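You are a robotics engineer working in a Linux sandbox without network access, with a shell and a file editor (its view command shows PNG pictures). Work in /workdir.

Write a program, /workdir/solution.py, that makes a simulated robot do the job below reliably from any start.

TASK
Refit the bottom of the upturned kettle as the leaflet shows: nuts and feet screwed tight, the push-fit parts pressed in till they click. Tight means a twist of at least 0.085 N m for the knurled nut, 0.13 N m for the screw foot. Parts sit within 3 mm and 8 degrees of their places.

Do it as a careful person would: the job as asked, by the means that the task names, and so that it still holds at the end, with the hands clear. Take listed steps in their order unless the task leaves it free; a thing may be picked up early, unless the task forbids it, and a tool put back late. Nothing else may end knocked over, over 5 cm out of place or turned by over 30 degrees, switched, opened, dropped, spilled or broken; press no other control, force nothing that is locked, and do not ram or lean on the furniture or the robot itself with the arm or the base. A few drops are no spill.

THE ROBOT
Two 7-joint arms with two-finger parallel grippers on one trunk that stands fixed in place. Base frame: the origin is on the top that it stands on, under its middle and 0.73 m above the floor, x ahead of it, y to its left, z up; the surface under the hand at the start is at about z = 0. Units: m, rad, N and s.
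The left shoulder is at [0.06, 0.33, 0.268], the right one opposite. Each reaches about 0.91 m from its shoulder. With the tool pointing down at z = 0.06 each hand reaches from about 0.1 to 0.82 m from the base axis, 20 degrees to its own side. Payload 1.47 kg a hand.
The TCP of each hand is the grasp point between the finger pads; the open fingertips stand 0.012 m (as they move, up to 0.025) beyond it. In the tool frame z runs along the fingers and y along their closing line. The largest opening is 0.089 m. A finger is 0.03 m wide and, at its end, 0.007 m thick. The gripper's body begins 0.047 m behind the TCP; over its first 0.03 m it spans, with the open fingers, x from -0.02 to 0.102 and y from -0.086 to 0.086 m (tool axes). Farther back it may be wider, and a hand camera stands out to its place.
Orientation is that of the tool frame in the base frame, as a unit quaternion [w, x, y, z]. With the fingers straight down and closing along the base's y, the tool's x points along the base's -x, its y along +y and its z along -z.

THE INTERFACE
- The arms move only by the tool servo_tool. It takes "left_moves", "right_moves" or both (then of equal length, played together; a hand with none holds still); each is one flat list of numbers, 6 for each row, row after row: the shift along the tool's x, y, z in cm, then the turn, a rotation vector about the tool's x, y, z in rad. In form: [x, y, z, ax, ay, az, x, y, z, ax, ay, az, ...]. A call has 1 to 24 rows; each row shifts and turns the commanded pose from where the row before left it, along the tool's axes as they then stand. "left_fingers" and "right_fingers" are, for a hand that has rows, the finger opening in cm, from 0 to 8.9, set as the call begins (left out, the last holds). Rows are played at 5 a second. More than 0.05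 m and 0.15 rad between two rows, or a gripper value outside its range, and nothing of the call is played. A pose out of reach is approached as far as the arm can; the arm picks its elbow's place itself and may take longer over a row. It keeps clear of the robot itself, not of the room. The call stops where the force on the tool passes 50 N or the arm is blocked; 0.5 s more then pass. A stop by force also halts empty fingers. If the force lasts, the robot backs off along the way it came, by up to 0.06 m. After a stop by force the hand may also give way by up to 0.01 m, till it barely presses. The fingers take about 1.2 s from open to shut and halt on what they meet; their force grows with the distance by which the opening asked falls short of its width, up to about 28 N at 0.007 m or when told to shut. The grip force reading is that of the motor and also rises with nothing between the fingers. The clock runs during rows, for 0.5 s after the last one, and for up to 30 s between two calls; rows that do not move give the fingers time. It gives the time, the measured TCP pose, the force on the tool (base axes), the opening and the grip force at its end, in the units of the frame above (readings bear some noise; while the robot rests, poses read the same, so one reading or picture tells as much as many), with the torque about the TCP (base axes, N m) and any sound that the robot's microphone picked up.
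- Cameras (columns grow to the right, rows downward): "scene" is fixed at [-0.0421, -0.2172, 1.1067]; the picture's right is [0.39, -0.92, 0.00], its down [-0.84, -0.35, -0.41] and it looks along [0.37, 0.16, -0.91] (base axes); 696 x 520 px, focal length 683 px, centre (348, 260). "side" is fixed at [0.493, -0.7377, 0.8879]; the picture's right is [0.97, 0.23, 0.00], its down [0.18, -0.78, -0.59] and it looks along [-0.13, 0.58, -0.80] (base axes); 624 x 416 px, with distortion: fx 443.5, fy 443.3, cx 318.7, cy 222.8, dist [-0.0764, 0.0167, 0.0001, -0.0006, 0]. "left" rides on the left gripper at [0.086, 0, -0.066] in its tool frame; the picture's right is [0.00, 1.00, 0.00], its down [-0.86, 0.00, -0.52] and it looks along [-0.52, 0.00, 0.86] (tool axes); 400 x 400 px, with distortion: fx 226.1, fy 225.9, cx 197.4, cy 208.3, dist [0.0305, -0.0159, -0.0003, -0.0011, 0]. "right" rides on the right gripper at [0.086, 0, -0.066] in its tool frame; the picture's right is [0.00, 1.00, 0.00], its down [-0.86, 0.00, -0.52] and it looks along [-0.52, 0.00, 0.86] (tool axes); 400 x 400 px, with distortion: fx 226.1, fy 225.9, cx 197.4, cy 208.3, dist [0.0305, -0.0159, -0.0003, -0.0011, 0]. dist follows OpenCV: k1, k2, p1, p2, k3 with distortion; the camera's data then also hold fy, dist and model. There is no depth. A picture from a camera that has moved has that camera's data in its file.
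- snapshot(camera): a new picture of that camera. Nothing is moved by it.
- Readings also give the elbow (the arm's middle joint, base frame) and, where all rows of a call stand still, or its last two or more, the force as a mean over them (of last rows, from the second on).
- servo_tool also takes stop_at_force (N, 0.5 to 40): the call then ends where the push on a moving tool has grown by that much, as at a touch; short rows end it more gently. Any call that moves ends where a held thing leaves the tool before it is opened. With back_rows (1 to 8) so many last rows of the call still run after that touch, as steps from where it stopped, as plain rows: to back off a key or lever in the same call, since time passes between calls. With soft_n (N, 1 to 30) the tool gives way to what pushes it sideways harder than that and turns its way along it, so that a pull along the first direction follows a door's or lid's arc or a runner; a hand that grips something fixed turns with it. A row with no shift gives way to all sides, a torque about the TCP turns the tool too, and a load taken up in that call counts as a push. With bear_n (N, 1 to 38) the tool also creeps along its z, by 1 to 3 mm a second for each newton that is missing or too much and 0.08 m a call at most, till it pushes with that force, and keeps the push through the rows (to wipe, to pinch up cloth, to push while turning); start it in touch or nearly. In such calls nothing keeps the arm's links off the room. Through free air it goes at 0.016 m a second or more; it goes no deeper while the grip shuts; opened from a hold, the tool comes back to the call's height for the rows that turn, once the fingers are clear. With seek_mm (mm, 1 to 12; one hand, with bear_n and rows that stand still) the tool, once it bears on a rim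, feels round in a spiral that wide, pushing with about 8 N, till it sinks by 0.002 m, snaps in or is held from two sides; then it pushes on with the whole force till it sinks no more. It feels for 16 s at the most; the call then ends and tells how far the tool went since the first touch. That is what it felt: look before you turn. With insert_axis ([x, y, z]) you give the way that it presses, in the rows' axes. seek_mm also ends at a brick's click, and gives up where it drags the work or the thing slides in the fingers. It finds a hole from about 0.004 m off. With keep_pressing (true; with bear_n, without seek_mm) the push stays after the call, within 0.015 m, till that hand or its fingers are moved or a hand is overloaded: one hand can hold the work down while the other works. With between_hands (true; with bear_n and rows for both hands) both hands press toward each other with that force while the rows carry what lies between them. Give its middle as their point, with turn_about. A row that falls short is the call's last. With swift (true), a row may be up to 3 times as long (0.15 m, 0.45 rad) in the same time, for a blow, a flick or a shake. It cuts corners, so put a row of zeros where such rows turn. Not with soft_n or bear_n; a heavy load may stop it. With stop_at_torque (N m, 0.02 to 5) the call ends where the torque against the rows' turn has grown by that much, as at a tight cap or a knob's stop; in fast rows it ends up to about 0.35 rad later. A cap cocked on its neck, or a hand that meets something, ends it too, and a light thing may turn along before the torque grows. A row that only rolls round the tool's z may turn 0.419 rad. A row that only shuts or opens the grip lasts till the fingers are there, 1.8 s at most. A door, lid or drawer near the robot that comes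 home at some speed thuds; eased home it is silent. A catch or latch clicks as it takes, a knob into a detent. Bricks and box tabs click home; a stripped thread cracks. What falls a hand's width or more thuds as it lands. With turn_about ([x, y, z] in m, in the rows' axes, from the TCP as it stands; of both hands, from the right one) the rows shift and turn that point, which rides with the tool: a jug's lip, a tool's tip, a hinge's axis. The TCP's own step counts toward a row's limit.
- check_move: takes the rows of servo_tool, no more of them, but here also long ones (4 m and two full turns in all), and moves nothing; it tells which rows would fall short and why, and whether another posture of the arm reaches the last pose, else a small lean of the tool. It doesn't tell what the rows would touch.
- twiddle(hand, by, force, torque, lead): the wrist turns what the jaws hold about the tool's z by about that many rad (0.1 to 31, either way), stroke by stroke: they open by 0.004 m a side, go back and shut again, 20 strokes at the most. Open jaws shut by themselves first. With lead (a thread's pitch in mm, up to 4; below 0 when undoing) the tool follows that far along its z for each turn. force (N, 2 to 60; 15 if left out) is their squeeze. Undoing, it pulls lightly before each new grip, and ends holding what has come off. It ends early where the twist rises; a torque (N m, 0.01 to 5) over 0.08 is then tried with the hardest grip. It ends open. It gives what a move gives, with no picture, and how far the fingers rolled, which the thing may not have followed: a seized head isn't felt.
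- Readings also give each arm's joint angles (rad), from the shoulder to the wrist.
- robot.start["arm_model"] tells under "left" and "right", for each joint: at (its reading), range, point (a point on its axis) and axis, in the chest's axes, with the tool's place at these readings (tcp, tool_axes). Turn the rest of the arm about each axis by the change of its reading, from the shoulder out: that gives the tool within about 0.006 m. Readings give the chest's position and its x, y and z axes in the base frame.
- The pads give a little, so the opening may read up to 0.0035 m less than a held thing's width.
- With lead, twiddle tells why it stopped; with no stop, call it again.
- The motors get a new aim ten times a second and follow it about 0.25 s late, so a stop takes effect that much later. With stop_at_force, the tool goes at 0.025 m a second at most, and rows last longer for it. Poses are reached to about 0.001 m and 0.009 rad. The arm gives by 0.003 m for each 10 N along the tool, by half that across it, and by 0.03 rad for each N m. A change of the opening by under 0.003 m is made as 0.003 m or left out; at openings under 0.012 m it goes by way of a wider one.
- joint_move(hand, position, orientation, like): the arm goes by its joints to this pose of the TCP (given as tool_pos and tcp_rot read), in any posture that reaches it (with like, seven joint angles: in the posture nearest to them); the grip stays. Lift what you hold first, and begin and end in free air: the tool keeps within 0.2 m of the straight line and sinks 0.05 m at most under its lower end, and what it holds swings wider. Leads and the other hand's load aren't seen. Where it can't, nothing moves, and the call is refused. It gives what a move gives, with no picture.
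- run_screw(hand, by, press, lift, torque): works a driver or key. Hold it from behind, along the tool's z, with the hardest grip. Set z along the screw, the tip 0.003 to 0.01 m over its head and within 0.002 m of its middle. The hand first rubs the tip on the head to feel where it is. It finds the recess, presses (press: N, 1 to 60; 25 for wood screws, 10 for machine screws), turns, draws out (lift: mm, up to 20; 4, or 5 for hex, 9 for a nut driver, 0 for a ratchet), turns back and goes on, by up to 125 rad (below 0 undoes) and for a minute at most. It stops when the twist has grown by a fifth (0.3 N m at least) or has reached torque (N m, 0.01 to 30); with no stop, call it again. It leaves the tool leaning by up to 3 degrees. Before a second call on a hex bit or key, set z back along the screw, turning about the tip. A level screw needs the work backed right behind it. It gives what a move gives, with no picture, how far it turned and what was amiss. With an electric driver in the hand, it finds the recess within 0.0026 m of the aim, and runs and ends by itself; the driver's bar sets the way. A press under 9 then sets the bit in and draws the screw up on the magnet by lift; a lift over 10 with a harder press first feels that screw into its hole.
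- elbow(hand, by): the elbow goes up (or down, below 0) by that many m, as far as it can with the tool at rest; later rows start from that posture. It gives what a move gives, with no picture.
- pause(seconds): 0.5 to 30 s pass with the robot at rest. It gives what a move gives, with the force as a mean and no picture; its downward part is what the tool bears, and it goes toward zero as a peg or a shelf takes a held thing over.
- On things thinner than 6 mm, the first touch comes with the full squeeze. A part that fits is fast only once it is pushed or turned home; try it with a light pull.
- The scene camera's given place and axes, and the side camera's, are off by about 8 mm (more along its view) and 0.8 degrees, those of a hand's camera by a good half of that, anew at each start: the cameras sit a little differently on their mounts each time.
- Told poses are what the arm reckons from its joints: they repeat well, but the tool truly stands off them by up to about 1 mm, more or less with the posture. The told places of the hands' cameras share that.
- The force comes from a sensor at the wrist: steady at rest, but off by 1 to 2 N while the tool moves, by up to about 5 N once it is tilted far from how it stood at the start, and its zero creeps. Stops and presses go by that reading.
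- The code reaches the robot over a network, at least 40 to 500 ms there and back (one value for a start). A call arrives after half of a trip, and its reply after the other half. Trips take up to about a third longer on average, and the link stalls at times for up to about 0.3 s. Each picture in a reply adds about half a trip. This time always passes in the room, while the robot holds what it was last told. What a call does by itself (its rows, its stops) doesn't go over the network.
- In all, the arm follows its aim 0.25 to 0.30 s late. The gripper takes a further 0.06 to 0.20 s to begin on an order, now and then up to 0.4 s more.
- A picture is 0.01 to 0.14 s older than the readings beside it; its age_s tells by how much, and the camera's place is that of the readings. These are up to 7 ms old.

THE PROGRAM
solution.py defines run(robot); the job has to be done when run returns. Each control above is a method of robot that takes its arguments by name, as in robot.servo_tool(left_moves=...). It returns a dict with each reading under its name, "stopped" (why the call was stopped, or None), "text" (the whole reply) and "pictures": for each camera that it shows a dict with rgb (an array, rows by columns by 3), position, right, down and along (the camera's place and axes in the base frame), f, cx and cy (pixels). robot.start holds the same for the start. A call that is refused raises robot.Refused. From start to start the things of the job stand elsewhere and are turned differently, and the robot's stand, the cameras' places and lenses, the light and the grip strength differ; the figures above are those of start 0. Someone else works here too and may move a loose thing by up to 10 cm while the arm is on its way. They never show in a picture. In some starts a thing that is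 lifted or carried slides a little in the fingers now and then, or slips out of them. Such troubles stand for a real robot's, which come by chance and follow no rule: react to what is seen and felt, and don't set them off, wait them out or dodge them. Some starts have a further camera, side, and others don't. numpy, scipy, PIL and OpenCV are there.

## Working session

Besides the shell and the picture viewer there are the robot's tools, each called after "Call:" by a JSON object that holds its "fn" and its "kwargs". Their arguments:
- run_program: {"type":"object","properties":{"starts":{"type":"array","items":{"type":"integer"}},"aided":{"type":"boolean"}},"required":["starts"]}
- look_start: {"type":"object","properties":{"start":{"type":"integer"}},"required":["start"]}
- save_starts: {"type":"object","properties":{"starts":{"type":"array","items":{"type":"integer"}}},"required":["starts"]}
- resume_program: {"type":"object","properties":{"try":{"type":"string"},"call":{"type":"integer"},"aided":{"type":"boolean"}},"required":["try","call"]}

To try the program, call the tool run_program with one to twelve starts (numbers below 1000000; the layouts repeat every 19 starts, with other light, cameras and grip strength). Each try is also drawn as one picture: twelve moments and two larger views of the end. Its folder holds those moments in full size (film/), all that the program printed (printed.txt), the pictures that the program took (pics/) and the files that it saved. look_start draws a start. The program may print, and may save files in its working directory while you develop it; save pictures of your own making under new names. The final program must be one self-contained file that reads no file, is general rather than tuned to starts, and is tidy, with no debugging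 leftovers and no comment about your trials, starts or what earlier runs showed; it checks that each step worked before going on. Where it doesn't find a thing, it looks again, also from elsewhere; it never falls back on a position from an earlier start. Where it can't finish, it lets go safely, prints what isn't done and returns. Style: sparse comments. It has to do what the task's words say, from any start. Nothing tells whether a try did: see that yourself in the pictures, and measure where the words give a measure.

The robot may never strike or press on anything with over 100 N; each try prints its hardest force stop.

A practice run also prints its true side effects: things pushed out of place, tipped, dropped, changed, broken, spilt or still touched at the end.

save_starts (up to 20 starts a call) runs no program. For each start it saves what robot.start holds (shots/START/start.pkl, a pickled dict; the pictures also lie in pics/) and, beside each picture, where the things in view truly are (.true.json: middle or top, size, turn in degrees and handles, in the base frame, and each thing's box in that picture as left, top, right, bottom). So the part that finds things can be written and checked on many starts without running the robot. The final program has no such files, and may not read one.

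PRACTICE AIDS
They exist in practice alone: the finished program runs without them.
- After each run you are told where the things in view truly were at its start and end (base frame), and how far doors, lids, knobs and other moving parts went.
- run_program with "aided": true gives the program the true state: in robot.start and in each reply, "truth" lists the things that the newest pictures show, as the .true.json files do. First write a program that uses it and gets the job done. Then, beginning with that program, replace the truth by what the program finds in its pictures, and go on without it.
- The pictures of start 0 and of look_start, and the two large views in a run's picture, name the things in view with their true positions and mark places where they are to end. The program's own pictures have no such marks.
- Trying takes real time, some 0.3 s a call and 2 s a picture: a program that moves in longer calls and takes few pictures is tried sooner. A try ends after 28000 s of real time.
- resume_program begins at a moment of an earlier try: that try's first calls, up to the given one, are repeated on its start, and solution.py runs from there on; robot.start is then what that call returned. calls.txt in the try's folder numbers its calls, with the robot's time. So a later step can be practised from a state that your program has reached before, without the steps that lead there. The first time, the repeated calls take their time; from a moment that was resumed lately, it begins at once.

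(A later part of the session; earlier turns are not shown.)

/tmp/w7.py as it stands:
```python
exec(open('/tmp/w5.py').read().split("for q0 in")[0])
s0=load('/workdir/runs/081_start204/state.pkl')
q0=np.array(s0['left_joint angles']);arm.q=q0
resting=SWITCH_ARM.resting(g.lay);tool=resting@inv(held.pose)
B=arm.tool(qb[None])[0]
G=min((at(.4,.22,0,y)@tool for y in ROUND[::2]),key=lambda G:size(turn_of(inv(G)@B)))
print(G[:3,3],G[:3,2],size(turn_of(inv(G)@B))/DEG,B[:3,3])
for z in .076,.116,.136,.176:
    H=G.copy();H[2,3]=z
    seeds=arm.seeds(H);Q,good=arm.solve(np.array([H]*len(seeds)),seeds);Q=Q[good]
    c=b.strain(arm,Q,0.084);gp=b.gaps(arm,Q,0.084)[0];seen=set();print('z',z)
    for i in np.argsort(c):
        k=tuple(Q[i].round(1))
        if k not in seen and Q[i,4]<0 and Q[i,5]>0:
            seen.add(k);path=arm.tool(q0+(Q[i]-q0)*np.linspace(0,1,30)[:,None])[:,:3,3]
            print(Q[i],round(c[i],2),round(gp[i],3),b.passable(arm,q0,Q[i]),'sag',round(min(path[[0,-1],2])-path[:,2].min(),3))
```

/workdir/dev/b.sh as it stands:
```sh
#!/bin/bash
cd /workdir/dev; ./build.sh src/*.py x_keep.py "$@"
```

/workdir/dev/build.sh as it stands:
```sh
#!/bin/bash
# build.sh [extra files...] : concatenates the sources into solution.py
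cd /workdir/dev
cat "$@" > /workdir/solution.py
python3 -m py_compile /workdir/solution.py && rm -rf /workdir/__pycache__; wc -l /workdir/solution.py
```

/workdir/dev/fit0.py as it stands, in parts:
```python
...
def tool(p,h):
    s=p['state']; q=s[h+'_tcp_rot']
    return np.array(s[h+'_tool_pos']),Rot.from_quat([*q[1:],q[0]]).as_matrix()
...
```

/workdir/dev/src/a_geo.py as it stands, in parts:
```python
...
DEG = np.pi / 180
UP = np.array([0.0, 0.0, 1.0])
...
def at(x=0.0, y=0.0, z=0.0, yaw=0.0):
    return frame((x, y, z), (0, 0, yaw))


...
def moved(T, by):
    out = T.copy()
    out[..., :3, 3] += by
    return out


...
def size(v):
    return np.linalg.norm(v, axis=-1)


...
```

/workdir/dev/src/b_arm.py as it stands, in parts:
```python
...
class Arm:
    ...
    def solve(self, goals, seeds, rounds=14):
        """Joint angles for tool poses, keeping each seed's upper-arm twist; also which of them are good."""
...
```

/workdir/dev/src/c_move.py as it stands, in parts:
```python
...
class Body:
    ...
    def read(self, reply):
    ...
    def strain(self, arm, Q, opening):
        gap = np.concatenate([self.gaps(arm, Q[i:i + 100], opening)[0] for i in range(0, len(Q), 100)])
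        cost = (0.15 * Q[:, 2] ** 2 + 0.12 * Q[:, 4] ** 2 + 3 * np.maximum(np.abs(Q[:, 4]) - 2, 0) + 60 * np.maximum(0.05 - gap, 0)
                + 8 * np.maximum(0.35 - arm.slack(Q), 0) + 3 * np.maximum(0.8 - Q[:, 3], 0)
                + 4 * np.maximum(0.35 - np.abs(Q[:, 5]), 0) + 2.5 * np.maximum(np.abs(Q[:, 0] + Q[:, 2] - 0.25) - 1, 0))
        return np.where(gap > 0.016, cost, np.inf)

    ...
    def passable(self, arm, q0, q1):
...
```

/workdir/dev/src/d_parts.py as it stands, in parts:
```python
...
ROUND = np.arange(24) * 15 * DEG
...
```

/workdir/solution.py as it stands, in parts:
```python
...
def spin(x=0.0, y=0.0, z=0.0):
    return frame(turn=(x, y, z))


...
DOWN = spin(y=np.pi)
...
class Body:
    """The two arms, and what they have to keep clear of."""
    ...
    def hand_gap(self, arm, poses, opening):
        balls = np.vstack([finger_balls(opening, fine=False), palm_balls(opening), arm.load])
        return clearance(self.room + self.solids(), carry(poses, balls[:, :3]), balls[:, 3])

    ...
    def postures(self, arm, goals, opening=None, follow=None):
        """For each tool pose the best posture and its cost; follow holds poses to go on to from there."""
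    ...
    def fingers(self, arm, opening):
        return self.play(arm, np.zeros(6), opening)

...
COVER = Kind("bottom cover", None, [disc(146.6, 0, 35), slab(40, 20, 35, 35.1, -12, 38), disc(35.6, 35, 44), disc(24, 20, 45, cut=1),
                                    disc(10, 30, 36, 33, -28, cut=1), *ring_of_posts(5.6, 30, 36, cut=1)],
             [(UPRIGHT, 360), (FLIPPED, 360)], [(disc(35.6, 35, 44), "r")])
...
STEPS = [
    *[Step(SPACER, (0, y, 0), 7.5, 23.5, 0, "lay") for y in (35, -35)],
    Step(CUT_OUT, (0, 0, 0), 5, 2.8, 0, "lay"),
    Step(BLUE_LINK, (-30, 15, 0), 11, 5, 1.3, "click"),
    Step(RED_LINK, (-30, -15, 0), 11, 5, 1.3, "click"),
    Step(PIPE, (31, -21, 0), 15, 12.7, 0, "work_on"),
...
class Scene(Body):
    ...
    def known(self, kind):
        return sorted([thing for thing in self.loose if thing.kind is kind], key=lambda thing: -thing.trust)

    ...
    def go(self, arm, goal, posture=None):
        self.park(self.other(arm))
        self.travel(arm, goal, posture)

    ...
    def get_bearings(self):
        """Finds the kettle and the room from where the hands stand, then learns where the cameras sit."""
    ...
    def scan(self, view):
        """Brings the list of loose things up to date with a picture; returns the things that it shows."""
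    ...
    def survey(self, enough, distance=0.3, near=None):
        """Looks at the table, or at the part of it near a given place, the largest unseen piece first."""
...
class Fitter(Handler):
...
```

```bash
cd /workdir && cat > /tmp/w8.py <<'E'
exec(open('/tmp/w7.py').read().split("G=min")[0])
out=[]
goals=np.array([moved(at(x,y,0,yaw)@tool,UP*.05) for x in np.arange(.3,.5,.02) for y in np.arange(.16,.36,.02) for yaw in ROUND[::2]])
seeds=[arm.seeds(T) for T in goals];owner=np.repeat(np.arange(len(goals)),[len(s) for s in seeds])
Q,good=arm.solve(goals[owner],np.vstack(seeds));Q,owner=Q[good],owner[good]
_,ix=np.unique(np.c_[owner,Q.round(1)],axis=0,return_index=True);Q,owner=Q[ix],owner[ix]
c=b.strain(arm,Q,.084);Q,owner,c=Q[np.isfinite(c)],owner[np.isfinite(c)],c[np.isfinite(c)]
S=np.linspace(0,1,41)
for q,o,cc in zip(Q,owner,c):
    P=arm.tool(q0+(q-q0)*S[:,None])
    e=size(P[:,:3,3]-B[:3,3])*1000;r=np.arccos(np.clip(((P[:,:3,:3]*B[:3,:3]).sum((1,2))-1)/2,-1,1))/DEG
    i=(e+r).argmin();out.append((round(e[i]+r[i],1),round(e[i],1),round(r[i],1),S[i],q,goals[o][:3,3],goals[o][:3,2],round(cc,2)))
for o in sorted(out,key=lambda o:o[0])[:10]: print(*o,b.passable(arm,q0,o[4]))
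E
python3 /tmp/w8.py
```

```text
34.7 3.8 30.9 0.17500000000000002 [ 0.262 -0.338  0.     2.933 -0.958  0.632 -1.017] [0.35  0.323 0.076] [ 0.25   0.433 -0.866] 1.1 False
34.8 2.5 32.3 0.2 [ 0.237 -0.262  0.     2.868 -0.981  0.615 -1.014] [0.37  0.323 0.076] [ 0.25   0.433 -0.866] 0.59 False
35.2 2.5 32.8 0.2 [ 0.738 -0.329 -0.4    2.888 -1.039  0.767 -0.891] [0.35  0.303 0.076] [ 0.25   0.433 -0.866] 1.97 True
35.6 6.6 29.0 0.15000000000000002 [ 0.066 -0.489  0.     3.091 -1.264  0.296 -1.366] [0.343 0.31  0.076] [ 0.433  0.25  -0.866] 2.66 False
36.2 2.5 33.7 0.225 [-0.814 -0.037  1.1    2.584 -0.646  0.846 -0.785] [0.4   0.321 0.076] [ 0.     0.5   -0.866] 0.23 True
36.6 4.3 32.3 0.2 [ 0.318 -0.24   0.     2.843 -0.941  0.65  -0.978] [0.37  0.303 0.076] [ 0.25   0.433 -0.866] 0.37 False
36.8 3.0 33.8 0.225 [-0.046 -0.078  0.35   2.647 -0.649  0.85  -0.765] [0.38  0.321 0.076] [ 0.     0.5   -0.866] 0.07 True
37.1 5.5 31.6 0.17500000000000002 [ 0.652 -0.358 -0.4    2.915 -1.086  0.742 -0.93 ] [0.35  0.323 0.076] [ 0.25   0.433 -0.866] 2.47 False
37.2 6.9 30.3 0.17500000000000002 [-0.101 -0.284  0.35   2.883 -0.868  0.543 -1.092] [0.37  0.323 0.076] [ 0.25   0.433 -0.866] 0.7 False
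37.3 4.6 32.8 0.2 [ 0.713 -0.255 -0.4    2.829 -1.036  0.728 -0.913] [0.37  0.303 0.076] [ 0.25   0.433 -0.866] 0.65 True
```

```bash
cd /workdir && dev/b.sh && cat > dev/x_legs.py <<'E'
LEGS = []
_call = Body.call
def call(self, control, **a):
    if control != 'joint_move': return _call(self, control, **a)
    arm = self.arms[a['hand'] == 'right']
    _call(self, 'pause', seconds=0.5)
    rec = dict(hand=arm.name, q0=arm.q, like=np.array(a['like']), t0=self.reply['time_s'], opening=arm.opening)
    LEGS.append(rec)
    try: r = _call(self, control, **a)
    except self.robot.Refused as e: rec['refused'] = str(e); raise
    rec.update(q1=arm.q, dt=r['time_s'] - rec['t0'], stopped=r['stopped'], text=r['text'] if len(LEGS) < 3 else [k for k in r if k not in self.robot.start])
    return r
Body.call = call
def work(self):
    for view in self.get_bearings(): self.scan(view)
    self.survey(lambda: self.known(COVER))
    arm = self.arms[1]; rng = np.random.default_rng(int(abs(arm.q[0]) * 1e4))
    try:
        for i in range(110):
            if i % 4 == 0: bearing, reach = rng.uniform(0.25, 0.9), rng.uniform(0.22, 0.55)
            if i % 10 == 0: self.fingers(arm, rng.choice([0.012, 0.026, 0.072]))
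            place = arm.base + (reach * np.cos(bearing), -reach * np.sin(bearing), 0.24 if i % 4 == 3 else 0.08) + rng.normal(0, 0.04, 3) * (1, 1, 0)
            lean = 0 if i % 4 == 3 else rng.choice([0, 30, -30, 45, -45, 60, -60]) * DEG
            goals = np.array([at(*place, y) @ spin(y=lean) @ DOWN for y in rng.uniform(0, 6.3, 4)])
            goals = goals[self.hand_gap(arm, goals, arm.opening) > 0.012]
            if not len(goals): continue
            Q, c = self.postures(arm, goals)
            k = np.flatnonzero(c < 2.5)
            if not len(k): continue
            try: self.go(arm, goals[k[0]], Q[k[0]])
            except Trouble as t:
                print(t)
                if self.knocks: return
    finally:
        pickle.dump(LEGS, open('legs.pkl', 'wb'))
        print(len(LEGS), 'legs', sum('refused' in l for l in LEGS), 'refused')
        self.fitted = STEPS
Fitter.work = work
E
cat dev/x_legs.py >> solution.py
```

```text
2588 /workdir/solution.py
```

Call:
{"fn": "run_program", "kwargs": {"starts": [191,194,195,200,201,202], "aided": true}}

```text
start 191: the program ran to its end; ended at 722 s after 367 calls; force stops 0; side effects: none; picture: runs/082_start191/film.png
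truly, at the start (base frame, m): thermal cut-out middle [0.329, 0.056, 0.007], turned -116.0 degrees; kettle control middle [0.235, -0.04, 0.015], turned 13.0 degrees; ceramic spacer middle [0.345, -0.171, 0.007], turned 134.0 degrees; ceramic spacer middle [0.584, 0.151, 0.007], turned 122.0 degrees; steam pipe middle [0.45, 0.311, 0.013], turned 107.0 degrees; coupler seal middle [0.447, -0.314, 0.006], turned 5.0 degrees; bottom cover middle [0.588, -0.366, 0.022], turned 95.0 degrees; knurled nut middle [0.225, 0.189, 0.006], turned 165.0 degrees; knurled nut middle [0.573, 0.031, 0.006], turned -173.0 degrees; red link middle [0.498, 0.327, 0.006], turned 116.0 degrees; blue link middle [0.514, 0.128, 0.006], turned -5.0 degrees; pilot light middle [0.488, 0.217, 0.006], turned -3.0 degrees; switch arm middle [0.198, -0.188, 0.005], turned 157.0 degrees; switch paddle middle [0.275, 0.187, 0.006], turned 45.0 degrees; screw foot middle [0.287, -0.154, 0.007], turned 42.0 degrees; screw foot middle [0.39, -0.247, 0.007], turned 59.0 degrees
truly, at the end (base frame, m): thermal cut-out middle [0.329, 0.056, 0.007], turned -116.0 degrees; kettle control middle [0.235, -0.04, 0.015], turned 13.0 degrees; ceramic spacer middle [0.345, -0.171, 0.007], turned 134.0 degrees; ceramic spacer middle [0.584, 0.151, 0.007], turned 122.0 degrees; steam pipe middle [0.45, 0.311, 0.013], turned 107.0 degrees; coupler seal middle [0.447, -0.314, 0.006], turned 5.0 degrees; bottom cover middle [0.588, -0.366, 0.022], turned 95.0 degrees; knurled nut middle [0.225, 0.189, 0.006], turned 165.0 degrees; knurled nut middle [0.573, 0.031, 0.006], turned -173.0 degrees; red link middle [0.498, 0.327, 0.006], turned 116.0 degrees; blue link middle [0.514, 0.128, 0.006], turned -5.0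 degrees; pilot light middle [0.488, 0.217, 0.006], turned -3.0 degrees; switch arm middle [0.198, -0.188, 0.005], turned 157.0 degrees; switch paddle middle [0.275, 0.187, 0.006], turned 45.0 degrees; screw foot middle [0.287, -0.154, 0.007], turned 42.0 degrees; screw foot middle [0.39, -0.247, 0.007], turned 59.0 degrees
167 legs 0 refused
Tightened to (N m): nothing
All parts are fitted.
sim 722 real 474 cpu 38 seeks 0

start 194: the program ran to its end; ended at 710 s after 345 calls; force stops 0; side effects: none; picture: runs/082_start194/film.png
truly, at the start (base frame, m): thermal cut-out middle [0.446, 0.204, 0.007], turned -171.0 degrees; kettle control middle [0.419, 0.126, 0.015], turned -50.0 degrees; ceramic spacer middle [0.524, -0.021, 0.007], turned 177.0 degrees; ceramic spacer middle [0.535, 0.104, 0.007], turned 134.0 degrees; steam pipe middle [0.207, 0.123, 0.013], turned -18.0 degrees; coupler seal middle [0.396, -0.196, 0.006], turned -23.0 degrees; bottom cover middle [0.635, -0.245, 0.022], turned 7.0 degrees; knurled nut middle [0.272, 0.028, 0.006], turned -108.0 degrees; knurled nut middle [0.237, 0.02, 0.006], turned -137.0 degrees; red link middle [0.501, 0.334, 0.006], turned 60.0 degrees; blue link middle [0.253, 0.093, 0.006], turned -121.0 degrees; pilot light middle [0.285, 0.322, 0.006], turned 161.0 degrees; switch arm middle [0.52, -0.209, 0.005], turned 93.0 degrees; switch paddle middle [0.185, 0.009, 0.006], turned -2.0 degrees; screw foot middle [0.29, -0.184, 0.007], turned 2.0 degrees; screw foot middle [0.244, -0.092, 0.007], turned -69.0 degrees
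truly, at the end (base frame, m): thermal cut-out middle [0.446, 0.204, 0.007], turned -171.0 degrees; kettle control middle [0.419, 0.126, 0.015], turned -50.0 degrees; ceramic spacer middle [0.524, -0.021, 0.007], turned 177.0 degrees; ceramic spacer middle [0.535, 0.104, 0.007], turned 134.0 degrees; steam pipe middle [0.207, 0.123, 0.013], turned -18.0 degrees; coupler seal middle [0.396, -0.196, 0.006], turned -23.0 degrees; bottom cover middle [0.635, -0.245, 0.022], turned 7.0 degrees; knurled nut middle [0.272, 0.028, 0.006], turned -108.0 degrees; knurled nut middle [0.237, 0.02, 0.006], turned -137.0 degrees; red link middle [0.501, 0.334, 0.006], turned 60.0 degrees; blue link middle [0.253, 0.093, 0.006], turned -121.0 degrees; pilot light middle [0.285, 0.322, 0.006], turned 161.0 degrees; switch arm middle [0.52, -0.209, 0.005], turned 93.0 degrees; switch paddle middle [0.185, 0.009, 0.006], turned -2.0 degrees; screw foot middle [0.29, -0.184, 0.007], turned 2.0 degrees; screw foot middle [0.244, -0.092, 0.007], turned -69.0 degrees
156 legs 0 refused
Tightened to (N m): nothing
All parts are fitted.
sim 710 real 453 cpu 37 seeks 0

start 195: the program ran to its end; ended at 691 s after 339 calls; force stops 0; side effects: none; picture: runs/082_start195/film.png
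truly, at the start (base frame, m): thermal cut-out middle [0.459, 0.178, 0.007], turned -116.0 degrees; kettle control middle [0.368, 0.099, 0.015], turned -90.0 degrees; ceramic spacer middle [0.307, 0.039, 0.007], turned 91.0 degrees; ceramic spacer middle [0.459, 0.248, 0.007], turned 99.0 degrees; steam pipe middle [0.512, 0.105, 0.013], turned 66.0 degrees; coupler seal middle [0.296, -0.028, 0.006], turned 176.0 degrees; bottom cover middle [0.573, -0.351, 0.022], turned 151.0 degrees; knurled nut middle [0.573, 0.042, 0.006], turned -142.0 degrees; knurled nut middle [0.557, 0.229, 0.006], turned -116.0 degrees; red link middle [0.542, 0.153, 0.006], turned 151.0 degrees; blue link middle [0.273, 0.268, 0.006], turned -29.0 degrees; pilot light middle [0.392, 0.212, 0.006], turned 40.0 degrees; switch arm middle [0.394, 0.342, 0.005], turned -14.0 degrees; switch paddle middle [0.263, -0.112, 0.006], turned 126.0 degrees; screw foot middle [0.261, 0.077, 0.007], turned 70.0 degrees; screw foot middle [0.409, -0.234, 0.007], turned 2.0 degrees
truly, at the end (base frame, m): thermal cut-out middle [0.459, 0.178, 0.007], turned -116.0 degrees; kettle control middle [0.368, 0.099, 0.015], turned -90.0 degrees; ceramic spacer middle [0.307, 0.039, 0.007], turned 91.0 degrees; ceramic spacer middle [0.459, 0.248, 0.007], turned 99.0 degrees; steam pipe middle [0.512, 0.105, 0.013], turned 66.0 degrees; coupler seal middle [0.296, -0.028, 0.006], turned 176.0 degrees; bottom cover middle [0.573, -0.351, 0.022], turned 151.0 degrees; knurled nut middle [0.573, 0.042, 0.006], turned -142.0 degrees; knurled nut middle [0.557, 0.229, 0.006], turned -116.0 degrees; red link middle [0.542, 0.153, 0.006], turned 151.0 degrees; blue link middle [0.273, 0.268, 0.006], turned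 -29.0 degrees; pilot light middle [0.392, 0.212, 0.006], turned 40.0 degrees; switch arm middle [0.394, 0.342, 0.005], turned -14.0 degrees; switch paddle middle [0.263, -0.112, 0.006], turned 126.0 degrees; screw foot middle [0.261, 0.077, 0.007], turned 70.0 degrees; screw foot middle [0.409, -0.234, 0.007], turned 2.0 degrees
153 legs 0 refused
Tightened to (N m): nothing
All parts are fitted.
sim 690 real 452 cpu 34 seeks 0

start 200: the program ran to its end; ended at 625 s after 343 calls; force stops 0; side effects: none; picture: runs/082_start200/film.png
truly, at the start (base frame, m): thermal cut-out middle [0.407, 0.191, 0.007], turned 53.0 degrees; kettle control middle [0.459, 0.259, 0.015], turned 9.0 degrees; ceramic spacer middle [0.435, 0.353, 0.007], turned -60.0 degrees; ceramic spacer middle [0.383, 0.296, 0.007], turned 120.0 degrees; steam pipe middle [0.27, 0.197, 0.013], turned -86.0 degrees; coupler seal middle [0.612, -0.025, 0.006], turned -147.0 degrees; bottom cover middle [0.413, -0.368, 0.022], turned -109.0 degrees; knurled nut middle [0.545, 0.319, 0.006], turned 152.0 degrees; knurled nut middle [0.517, 0.257, 0.006], turned 81.0 degrees; red link middle [0.502, 0.152, 0.006], turned 67.0 degrees; blue link middle [0.4, 0.401, 0.006], turned 2.0 degrees; pilot light middle [0.451, 0.141, 0.006], turned 140.0 degrees; switch arm middle [0.216, -0.027, 0.005], turned -12.0 degrees; switch paddle middle [0.171, 0.085, 0.006], turned 45.0 degrees; screw foot middle [0.415, -0.183, 0.007], turned 147.0 degrees; screw foot middle [0.64, 0.026, 0.007], turned -134.0 degrees
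truly, at the end (base frame, m): thermal cut-out middle [0.407, 0.191, 0.007], turned 53.0 degrees; kettle control middle [0.459, 0.259, 0.015], turned 9.0 degrees; ceramic spacer middle [0.435, 0.353, 0.007], turned -60.0 degrees; ceramic spacer middle [0.383, 0.296, 0.007], turned 120.0 degrees; steam pipe middle [0.27, 0.197, 0.013], turned -86.0 degrees; coupler seal middle [0.612, -0.025, 0.006], turned -147.0 degrees; bottom cover middle [0.413, -0.368, 0.022], turned -109.0 degrees; knurled nut middle [0.545, 0.319, 0.006], turned 152.0 degrees; knurled nut middle [0.517, 0.257, 0.006], turned 81.0 degrees; red link middle [0.502, 0.152, 0.006], turned 67.0 degrees; blue link middle [0.4, 0.401, 0.006], turned 2.0 degrees; pilot light middle [0.451, 0.141, 0.006], turned 140.0 degrees; switch arm middle [0.216, -0.027, 0.005], turned -12.0 degrees; switch paddle middle [0.171, 0.085, 0.006], turned 45.0 degrees; screw foot middle [0.415, -0.183, 0.007], turned 147.0 degrees; screw foot middle [0.64, 0.026, 0.007], turned -134.0 degrees
155 legs 0 refused
Tightened to (N m): nothing
All parts are fitted.
sim 626 real 433 cpu 39 seeks 0

start 201: the program ran to its end; ended at 702 s after 361 calls; force stops 0; side effects: none; picture: runs/082_start201/film.png
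truly, at the start (base frame, m): thermal cut-out middle [0.492, 0.116, 0.007], turned -2.0 degrees; kettle control middle [0.539, 0.137, 0.015], turned -179.0 degrees; ceramic spacer middle [0.483, 0.315, 0.007], turned -151.0 degrees; ceramic spacer middle [0.27, -0.055, 0.007], turned 13.0 degrees; steam pipe middle [0.498, 0.055, 0.013], turned 0.0 degrees; coupler seal middle [0.304, -0.19, 0.006], turned 63.0 degrees; bottom cover middle [0.629, -0.313, 0.022], turned -117.0 degrees; knurled nut middle [0.326, 0.155, 0.006], turned 31.0 degrees; knurled nut middle [0.503, 0.257, 0.006], turned -43.0 degrees; red link middle [0.597, -0.049, 0.006], turned -156.0 degrees; blue link middle [0.312, 0.031, 0.006], turned -128.0 degrees; pilot light middle [0.393, 0.378, 0.006], turned 129.0 degrees; switch arm middle [0.415, -0.242, 0.005], turned 15.0 degrees; switch paddle middle [0.237, 0.029, 0.006], turned 86.0 degrees; screw foot middle [0.26, -0.101, 0.007], turned 85.0 degrees; screw foot middle [0.329, -0.367, 0.007], turned 62.0 degrees
truly, at the end (base frame, m): thermal cut-out middle [0.492, 0.116, 0.007], turned -2.0 degrees; kettle control middle [0.539, 0.137, 0.015], turned -179.0 degrees; ceramic spacer middle [0.483, 0.315, 0.007], turned -151.0 degrees; ceramic spacer middle [0.27, -0.055, 0.007], turned 13.0 degrees; steam pipe middle [0.498, 0.055, 0.013], turned 0.0 degrees; coupler seal middle [0.304, -0.19, 0.006], turned 63.0 degrees; bottom cover middle [0.629, -0.313, 0.022], turned -117.0 degrees; knurled nut middle [0.326, 0.155, 0.006], turned 31.0 degrees; knurled nut middle [0.503, 0.257, 0.006], turned -43.0 degrees; red link middle [0.597, -0.049, 0.006], turned -156.0 degrees; blue link middle [0.312, 0.031, 0.006], turned -128.0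 degrees; pilot light middle [0.393, 0.378, 0.006], turned 129.0 degrees; switch arm middle [0.415, -0.242, 0.005], turned 15.0 degrees; switch paddle middle [0.237, 0.029, 0.006], turned 86.0 degrees; screw foot middle [0.26, -0.101, 0.007], turned 85.0 degrees; screw foot middle [0.329, -0.367, 0.007], turned 62.0 degrees
162 legs 0 refused
Tightened to (N m): nothing
All parts are fitted.
sim 702 real 464 cpu 39 seeks 0

start 202: the program ran to its end; ended at 775 s after 331 calls; force stops 0; side effects: none; picture: runs/082_start202/film.png
truly, at the start (base frame, m): thermal cut-out middle [0.315, -0.139, 0.007], turned -117.0 degrees; kettle control middle [0.508, 0.161, 0.015], turned 108.0 degrees; ceramic spacer middle [0.334, -0.197, 0.007], turned -112.0 degrees; ceramic spacer middle [0.655, -0.045, 0.007], turned -161.0 degrees; steam pipe middle [0.527, 0.226, 0.013], turned 148.0 degrees; coupler seal middle [0.506, -0.307, 0.006], turned -95.0 degrees; bottom cover middle [0.632, -0.155, 0.022], turned -92.0 degrees; knurled nut middle [0.474, 0.041, 0.006], turned -73.0 degrees; knurled nut middle [0.211, -0.055, 0.006], turned -60.0 degrees; red link middle [0.172, -0.184, 0.006], turned -133.0 degrees; blue link middle [0.273, 0.054, 0.006], turned -58.0 degrees; pilot light middle [0.384, 0.053, 0.006], turned -69.0 degrees; switch arm middle [0.435, 0.275, 0.005], turned -57.0 degrees; switch paddle middle [0.296, -0.233, 0.006], turned 171.0 degrees; screw foot middle [0.252, -0.316, 0.007], turned 10.0 degrees; screw foot middle [0.285, -0.03, 0.007], turned -112.0 degrees
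truly, at the end (base frame, m): thermal cut-out middle [0.315, -0.139, 0.007], turned -117.0 degrees; kettle control middle [0.508, 0.161, 0.015], turned 108.0 degrees; ceramic spacer middle [0.334, -0.197, 0.007], turned -112.0 degrees; ceramic spacer middle [0.655, -0.045, 0.007], turned -161.0 degrees; steam pipe middle [0.527, 0.226, 0.013], turned 148.0 degrees; coupler seal middle [0.506, -0.307, 0.006], turned -95.0 degrees; bottom cover middle [0.632, -0.155, 0.022], turned -92.0 degrees; knurled nut middle [0.211, -0.055, 0.006], turned -60.0 degrees; red link middle [0.172, -0.184, 0.006], turned -133.0 degrees; blue link middle [0.273, 0.054, 0.006], turned -58.0 degrees; pilot light middle [0.384, 0.053, 0.006], turned -69.0 degrees; switch arm middle [0.435, 0.275, 0.005], turned -57.0 degrees; switch paddle middle [0.296, -0.233, 0.006], turned 171.0 degrees; screw foot middle [0.252, -0.316, 0.007], turned 10.0 degrees; screw foot middle [0.285, -0.03, 0.007], turned -112.0 degrees; screw foot middle [0.221, -0.208, 0.007], turned 147.0 degrees
149 legs 0 refused
Tightened to (N m): nothing
All parts are fitted.
sim 774 real 484 cpu 34 seeks 0
```

```bash
cd /workdir && cp dev/final_v3.py solution.py
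```

```text
(no output)
```

```bash
cd /workdir && cmp solution.py dev/final_v3.py && echo same; ls; wc -l solution.py; ls runs | tail -30; ls /tmp/*.py
```

```text
same
dev
pics
runs
shots
solution.py
start0
2517 solution.py
076_start195
076_start196
076_start197
076_start198
076_start199
076_start200
076_start201
076_start202
077_start203
077_start204
077_start205
077_start206
077_start207
077_start208
077_start209
077_start210
077_start211
077_start212
077_start213
077_start214
078_start204
079_start204
080_start204
081_start204
082_start191
082_start194
082_start195
082_start200
082_start201
082_start202
/tmp/b1.py
/tmp/b2.py
/tmp/b3.py
/tmp/b4.py
/tmp/b5.py
/tmp/c1.py
/tmp/c2.py
/tmp/c3.py
/tmp/c4.py
/tmp/c5.py
/tmp/c6.py
/tmp/cs.py
/tmp/d.py
/tmp/d1.py
/tmp/d2.py
/tmp/d3.py
/tmp/dc.py
/tmp/dd.py
/tmp/e.py
/tmp/endm.py
/tmp/h1.py
/tmp/h2.py
/tmp/h3.py
/tmp/h4.py
/tmp/inm.py
/tmp/k1.py
/tmp/k2.py
/tmp/k3.py
/tmp/k4.py
/tmp/k5.py
/tmp/m1.py
/tmp/mm.py
/tmp/p1.py
/tmp/p2.py
/tmp/p3.py
/tmp/q1.py
/tmp/r1.py
/tmp/r2.py
/tmp/r3.py
/tmp/r4.py
/tmp/s1.py
/tmp/s2.py
/tmp/s3.py
/tmp/s4.py
/tmp/s5.py
/tmp/s6.py
/tmp/seq.py
/tmp/sl.py
/tmp/slips.py
/tmp/t.py
/tmp/t2.py
/tmp/tt.py
/tmp/u1.py
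/tmp/u2.py
/tmp/u3.py
/tmp/u4.py
/tmp/u5.py
/tmp/u6.py
/tmp/u7.py
/tmp/u8.py
/tmp/u9.py
/tmp/v1.py
/tmp/v2.py
/tmp/v3.py
/tmp/v4.py
/tmp/w1.py
/tmp/w2.py
/tmp/w3.py
/tmp/w4.py
/tmp/w5.py
/tmp/w6.py
/tmp/w7.py
/tmp/w8.py
/tmp/z1.py
/tmp/z2.py
/tmp/z3.py
/tmp/z4.py
```

```bash
cd /workdir && cat /tmp/endm.py; echo ------; cat /tmp/inm.py; echo ------; cat dev/x_legs.py
```

```text
import glob, json, sys, numpy as np
from PIL import Image, ImageDraw
run=sys.argv[1]
dirs=sorted(glob.glob(f'runs/{run}_start*'))
W=Image.new('RGB',(4*400,3*300))
num=lambda p:int(p.split('/')[-1].split('_')[0])
for i,d in enumerate(dirs):
    p=sorted(glob.glob(d+'/pics/*.png'),key=num)[-1]
    im=Image.open(p).convert('RGB').crop((0,50,400,350)).point(lambda v:255*(v/255)**0.7); ImageDraw.Draw(im).text((5,5),f"{d[-3:]} {p.split('/')[-1]}",fill=(255,255,0))
    W.paste(im,(i%4*400,i//4*300))
W.save('/tmp/end.png')
W=Image.new('RGB',(3*540,4*260))
for i,d in enumerate(dirs):
    im=Image.open(d+'/film.png').convert('RGB').crop((50,600,640,1000))
    a=np.array(im).astype(int); m=(a[...,0]>180)&(a[...,2]>180)&(a[...,1]<90)
    ys,xs=np.nonzero(m); cy,cx=int(ys.mean()),int(xs.mean())
    im=im.crop((cx-60,cy-70,cx+210,cy+60)).resize((540,260),Image.LANCZOS); ImageDraw.Draw(im).text((5,5),d[-3:],fill=(255,255,255))
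    W.paste(im,(i%3*540,i//3*260))
W.save('/tmp/end2.png')
------
import glob, json, sys, numpy as np, cv2
from PIL import Image, ImageDraw
run=sys.argv[1]
dirs=sorted(glob.glob(f'runs/{run}_start*'))
W=Image.new('RGB',(4*400,3*330))
num=lambda p:int(p.split('/')[-1].split('_')[0])
for i,d in enumerate(dirs):
    for p in sorted(glob.glob(d+'/pics/*t.png'),key=num)[::-1]:
        a=cv2.cvtColor(cv2.imread(p),cv2.COLOR_BGR2HSV).astype(int)
        h,s,v=a[...,0],a[...,1],a[...,2]
        g=((h>70)&(h<95)&(s>120)&(v>35)).sum(); b=((h>108)&(h<120)&(s>160)&(v>60)).sum()
        if g>60 and b>60: break
    im=Image.open(p).convert('RGB').crop((60,60,340,291)).resize((400,330),Image.LANCZOS).point(lambda v:255*(v/255)**0.75); ImageDraw.Draw(im).text((5,5),f"{d[-3:]} {p.split('/')[-1]}",fill=(255,255,0))
    W.paste(im,(i%4*400,i//4*330))
W.save('/tmp/in.png')
------
LEGS = []
_call = Body.call
def call(self, control, **a):
    if control != 'joint_move': return _call(self, control, **a)
    arm = self.arms[a['hand'] == 'right']
    _call(self, 'pause', seconds=0.5)
    rec = dict(hand=arm.name, q0=arm.q, like=np.array(a['like']), t0=self.reply['time_s'], opening=arm.opening)
    LEGS.append(rec)
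    try: r = _call(self, control, **a)
    except self.robot.Refused as e: rec['refused'] = str(e); raise
    rec.update(q1=arm.q, dt=r['time_s'] - rec['t0'], stopped=r['stopped'], text=r['text'] if len(LEGS) < 3 else [k for k in r if k not in self.robot.start])
    return r
Body.call = call
def work(self):
    for view in self.get_bearings(): self.scan(view)
    self.survey(lambda: self.known(COVER))
    arm = self.arms[1]; rng = np.random.default_rng(int(abs(arm.q[0]) * 1e4))
    try:
        for i in range(110):
            if i % 4 == 0: bearing, reach = rng.uniform(0.25, 0.9), rng.uniform(0.22, 0.55)
            if i % 10 == 0: self.fingers(arm, rng.choice([0.012, 0.026, 0.072]))
            place = arm.base + (reach * np.cos(bearing), -reach * np.sin(bearing), 0.24 if i % 4 == 3 else 0.08) + rng.normal(0, 0.04, 3) * (1, 1, 0)
            lean = 0 if i % 4 == 3 else rng.choice([0, 30, -30, 45, -45, 60, -60]) * DEG
            goals = np.array([at(*place, y) @ spin(y=lean) @ DOWN for y in rng.uniform(0, 6.3, 4)])
            goals = goals[self.hand_gap(arm, goals, arm.opening) > 0.012]
            if not len(goals): continue
            Q, c = self.postures(arm, goals)
            k = np.flatnonzero(c < 2.5)
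            if not len(k): continue
            try: self.go(arm, goals[k[0]], Q[k[0]])
            except Trouble as t:
                print(t)
                if self.knocks: return
    finally:
        pickle.dump(LEGS, open('legs.pkl', 'wb'))
        print(len(LEGS), 'legs', sum('refused' in l for l in LEGS), 'refused')
        self.fitted = STEPS
Fitter.work = work
```

```bash
cd /workdir && python3 /tmp/endm.py 077 && python3 /tmp/inm.py 077 && cat dev/src/c_move.py
```

```text
# ---------------------------------------------------------------- moving

TABLE = (at(), shape(slab(4000, 4000, -100, 0)))
CAMERA_STAND = [
    (at(), shape(disc(104, 0, 48), disc(70, 0, 80), slab(170, 60, 72, 108, x=-2))),
    (frame((-0.005, 0, 0.09), (0, -17 * DEG, 0)), shape(slab(60, 50, 0, 900)))]
TRAVEL_GAP = 14 * MM


class Body:
    """The two arms, and what they have to keep clear of."""

    def __init__(self, robot):
        self.robot = robot
        self.arms = [Arm(name, robot.start) for name in ("left", "right")]
        self.room = list(CAMERA_STAND)
        self.random = np.random.default_rng(1)
        self.clicks = self.knocks = 0
        self.read(robot.start)

    def read(self, reply):
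        self.reply = reply
        self.clicks += "snap" in str(reply.get("heard"))
        for arm in self.arms:
            w, x, y, z = reply[arm.name + "_tcp_rot"]
            arm.pose = at(*reply[arm.name + "_tool_pos"])
            arm.pose[:3, :3] = Rotation.from_quat([x, y, z, w]).as_matrix()
            arm.q = np.array(reply[arm.name + "_joint angles"])
            arm.opening = float(np.clip(reply[arm.name + "_gripper_width"], 0, 0.0889))
            arm.force = np.array(reply[arm.name + "_ft_force"])
            arm.torque = np.array(reply[arm.name + "_torque"])

    def call(self, control, **arguments):
        self.read(getattr(self.robot, control)(**arguments))
        called(self, control, arguments)  # DEV
        return self.reply

    def other(self, arm):
        return self.arms[arm is self.arms[0]]

    def solids(self):
        return [TABLE]

    def hand_gap(self, arm, poses, opening):
        balls = np.vstack([finger_balls(opening, fine=False), palm_balls(opening), arm.load])
        return clearance(self.room + self.solids(), carry(poses, balls[:, :3]), balls[:, 3])

    def gaps(self, arm, Q, opening=None, now=False):
        """Clearance of the links and of the hand with its load; the other arm is as now, or parked."""
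        opening = arm.opening if opening is None else opening
        chain = arm.chain(Q)
        links = arm.link_centres(chain)
        balls = np.vstack([finger_balls(opening, fine=False), palm_balls(opening), arm.load[::4]])
        tools = chain[:, 7] @ arm.rest
        hand = carry(tools, balls[:, :3])
        wary = arm.radii + (0.012 + 0.008 * self.knocks) * np.isin(LINKS[:, 0], (3, 4, 5))
        link_gap = np.minimum(clearance(self.room, links[:, 5:], wary[5:]), clearance(self.solids(), links[:, 5:], arm.radii[5:]))

        other = self.other(arm)
        chain = other.chain(np.array([other.q if now or other.parking is None else other.parking]))
        theirs = np.vstack([other.link_centres(chain)[0], carry(chain[0, 7] @ other.rest, [(0, 0, -0.09), (0, 0, -0.03), *other.load[:, :3]])])
        their_radii = np.r_[other.radii, 0.115, 0.09, other.load[:, 3] + 0.01]
        mine = np.concatenate([links, hand], 1)
        radii = np.r_[arm.radii, balls[:, 3]]
        across = size(mine[:, 5:, None] - theirs) - radii[5:, None] - their_radii
        own = size(mine[:, 18:, None] - mine[:, None, :8]) - radii[18:, None] - radii[:8]
        wrist = size(hand[:, :, None] - links[:, None, 14:20]) - balls[:, 3, None] - arm.radii[14:20]
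        link_gap = np.minimum(link_gap, np.minimum(across.min((1, 2)) - 0.005, own.min((1, 2)) + 0.005))
        return np.minimum(link_gap, wrist.min((1, 2)) + 0.02), self.hand_gap(arm, tools, opening)

    def postures(self, arm, goals, opening=None, follow=None):
        """For each tool pose the best posture and its cost; follow holds poses to go on to from there."""
        seeds = [arm.seeds(T) for T in goals]
        owner = np.repeat(np.arange(len(goals)), [len(s) for s in seeds])
        Q, good = arm.solve(np.array(goals)[owner], np.vstack(seeds))
        Q, owner = Q[good], owner[good]
        best, costs = np.zeros((len(goals), 7)), np.full(len(goals), np.inf)
        if not len(Q):
            return best, costs
        cost = self.strain(arm, Q, opening)
        for poses in follow or []:
            onward, good = arm.solve(np.array(poses)[owner], Q, 5)
            good &= np.abs(onward - Q).max(1) < 0.7
            cost = np.where(good, np.maximum(cost, self.strain(arm, onward, opening)), np.inf)
        cost = cost + 0.12 * size((Q - arm.q) * (1, 1, 1, 1, 1, 1, 0.5))
        for i in np.argsort(-cost):
            best[owner[i]], costs[owner[i]] = Q[i], cost[i]
        return best, costs

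    def strain(self, arm, Q, opening):
        gap = np.concatenate([self.gaps(arm, Q[i:i + 100], opening)[0] for i in range(0, len(Q), 100)])
        cost = (0.15 * Q[:, 2] ** 2 + 0.12 * Q[:, 4] ** 2 + 3 * np.maximum(np.abs(Q[:, 4]) - 2, 0) + 60 * np.maximum(0.05 - gap, 0)
                + 8 * np.maximum(0.35 - arm.slack(Q), 0) + 3 * np.maximum(0.8 - Q[:, 3], 0)
                + 4 * np.maximum(0.35 - np.abs(Q[:, 5]), 0) + 2.5 * np.maximum(np.abs(Q[:, 0] + Q[:, 2] - 0.25) - 1, 0))
        return np.where(gap > 0.016, cost, np.inf)

    def route(self, arm, goal, wide=0):
        """Postures to pass on the way to a goal posture: the shortest way through a small road map."""
        ends = np.array([arm.q, goal])
        poses, seeds = [], []
        for q, T in zip(ends, arm.tool(ends)):
            aside = self.random.normal(0, 0.02, (4, 3))
            for step in [UP * rise for rise in (0.04, 0.1, 0.18, 0.27)] + [*(aside + UP * 0.06), -0.04 * T[:3, 2], -0.1 * T[:3, 2]]:
                poses.append(moved(T, step))
                seeds.append(q)
        for share in np.linspace(0, 1, 36):
            q = arm.q + (goal - arm.q) * share + self.random.normal(0, 0.25, 7)
            inward = self.random.uniform(-0.2, 1.3) if self.random.random() < 0.5 else q[0] + q[2]
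            bearing, reach = -arm.side * inward, self.random.uniform(0.26, 0.5)
            place = arm.base + (reach * np.cos(bearing), reach * np.sin(bearing), self.random.uniform(0.28, 0.42))
            poses.append(at(*place) @ DOWN)
            seeds.append((inward - q[2], -0.3, q[2], 2.2, 0, 1.2, 0))
        Q, good = arm.solve(np.array(poses), seeds)
        Q[-36:, 6] = np.linspace(arm.q[6], goal[6], 36)
        Q = Q[good]
        wrists = Q[self.random.integers(len(Q), size=wide)]
        wrists[:, 4:] = arm.q[4:] + (goal - arm.q)[4:] * self.random.random((wide, 3))
        Q = np.vstack([Q, wrists])
        nodes = np.vstack([ends, Q[np.minimum(*self.gaps(arm, Q, now=True)) > TRAVEL_GAP]])
        length = np.abs(nodes[:, None] - nodes).max(-1) + 0.3 * size(nodes[:, None] - nodes) + 0.7
        checked = set()
        while True:
            total, before = csgraph.dijkstra(length, indices=0, return_predecessors=True)
            if not np.isfinite(total[1]):
                return nodes[:0]
            way = [1]
            while way[0]:
                way.insert(0, before[way[0]])
            for leg in zip(way, way[1:]):
                if leg not in checked and not self.passable(arm, *nodes[list(leg)]):
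                    length[leg] = np.inf
                    break
                checked.add(leg)
            else:
                return nodes[way[1:]]

    def passable(self, arm, q0, q1):
        share = np.linspace(0, 1, int(np.abs((q1 - q0) * (1, 1, 1, 1, 0.6, 0.6, 0.3)).max() / 0.035) + 4)[:, None]
        Q = q0 + (q1 - q0) * share
        path = arm.tool(Q)[:, :3, 3]
        lower = min(path[[0, -1], 2])
        if size(path - path[0] - (path[-1] - path[0]) * share).max() > 0.15 or path[:, 2].min() < lower - np.clip(lower - 0.15, 0.006, 0.035):
            return False
        gap = np.minimum(*self.gaps(arm, Q, now=True))
        from_ends = np.minimum(gap[0] + 0.15 * size(path - path[0]), gap[-1] + 0.15 * size(path - path[-1]))
        return bool((gap > np.minimum(TRAVEL_GAP + 0.006, from_ends - 0.003)).all())

    def travel(self, arm, goal, posture=None):
        if posture is None:
            (posture,), (cost,) = self.postures(arm, [goal])
            if not np.isfinite(cost):
                raise Trouble("out of reach of the %s arm" % arm.name)
        for wide in 0, 0, 30, 60, 90, 120:
            way = self.route(arm, posture, wide)
            for q, T in zip(way, [*arm.tool(way)[:-1], goal]):
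                if not self.swing(arm, q, T) or np.abs(arm.q - q).max() > 0.2:
                    break
            if apart(arm.pose, goal) < 0.005 and size(turn_of(inv(arm.pose) @ goal)) < 0.05:
                return
        raise Trouble("no free way for the %s arm" % arm.name)

    def swing(self, arm, q, pose, halvings=2):
        x, y, z, w = Rotation.from_matrix(pose[:3, :3]).as_quat().tolist()
        try:
            reply = self.call("joint_move", hand=arm.name, position=pose[:3, 3].tolist(), orientation=[w, x, y, z], like=q.tolist())
        except self.robot.Refused:
            middle = (arm.q + q) / 2
            return halvings and self.swing(arm, middle, arm.tool(middle[None])[0], halvings - 1) and self.swing(arm, q, pose, halvings - 1)
        if reply["stopped"]:
            self.knocks += 2 if "force" in reply["stopped"] else "blocked" in reply["stopped"]
            raise (Lost if self.knocks > 3 else Trouble)(reply["stopped"])
        return True

    def slide(self, arm, goal, opening=None, step=0.02, turn=0.12, rest=0, **options):
        """A straight move of the tool from where it is."""
        change = inv(arm.pose) @ goal
        twist = turn_of(change)
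        count = int(np.clip(np.ceil(max(size(change[:3, 3]) / step, size(twist) / turn)), 1, 24 - rest))
        rows = [np.r_[100 * change[:3, 3] / count @ spin(*twist * i / count)[:3, :3], twist / count] for i in range(count)]
        return self.play(arm, rows + [np.zeros(6)] * rest, opening, **options)

    def play(self, arm, rows, opening=None, **options):
        options[arm.name + "_moves"] = np.ravel(rows).astype(float).tolist()
        if opening is not None:
            options[arm.name + "_fingers"] = float(np.clip(100 * opening, 0, 8.9))
        return self.call("servo_tool", **options)

    def nudge(self, arm, by):
        return self.play(arm, np.r_[100 * by @ arm.pose[:3, :3], 0, 0, 0])

    def fingers(self, arm, opening):
        return self.play(arm, np.zeros(6), opening)

    def settle(self, arm, goal):
        for _ in range(3):
            if apart(arm.pose, goal) < 0.45 * MM and size(turn_of(inv(arm.pose) @ goal)) < 0.012:
                break
            self.slide(arm, goal, rest=1)

    def plan_parking(self):
        Q = np.array([(inward, -0.45, 0, 1.35, 0, 2.2, 0) for inward in (0, 0.15, 0.3, 0.5)])
        for arm in self.arms:
            arm.parking = Q[np.argmax(np.minimum(np.minimum(*self.gaps(arm, Q)), 0.04))]

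    def park(self, arm):
        if np.abs(arm.q - arm.parking)[:6].max() > 0.2:
            q = np.r_[arm.parking[:6], np.clip(arm.q[6], -1.5, 1.5)]
            self.travel(arm, arm.tool(q[None])[0], q)
```

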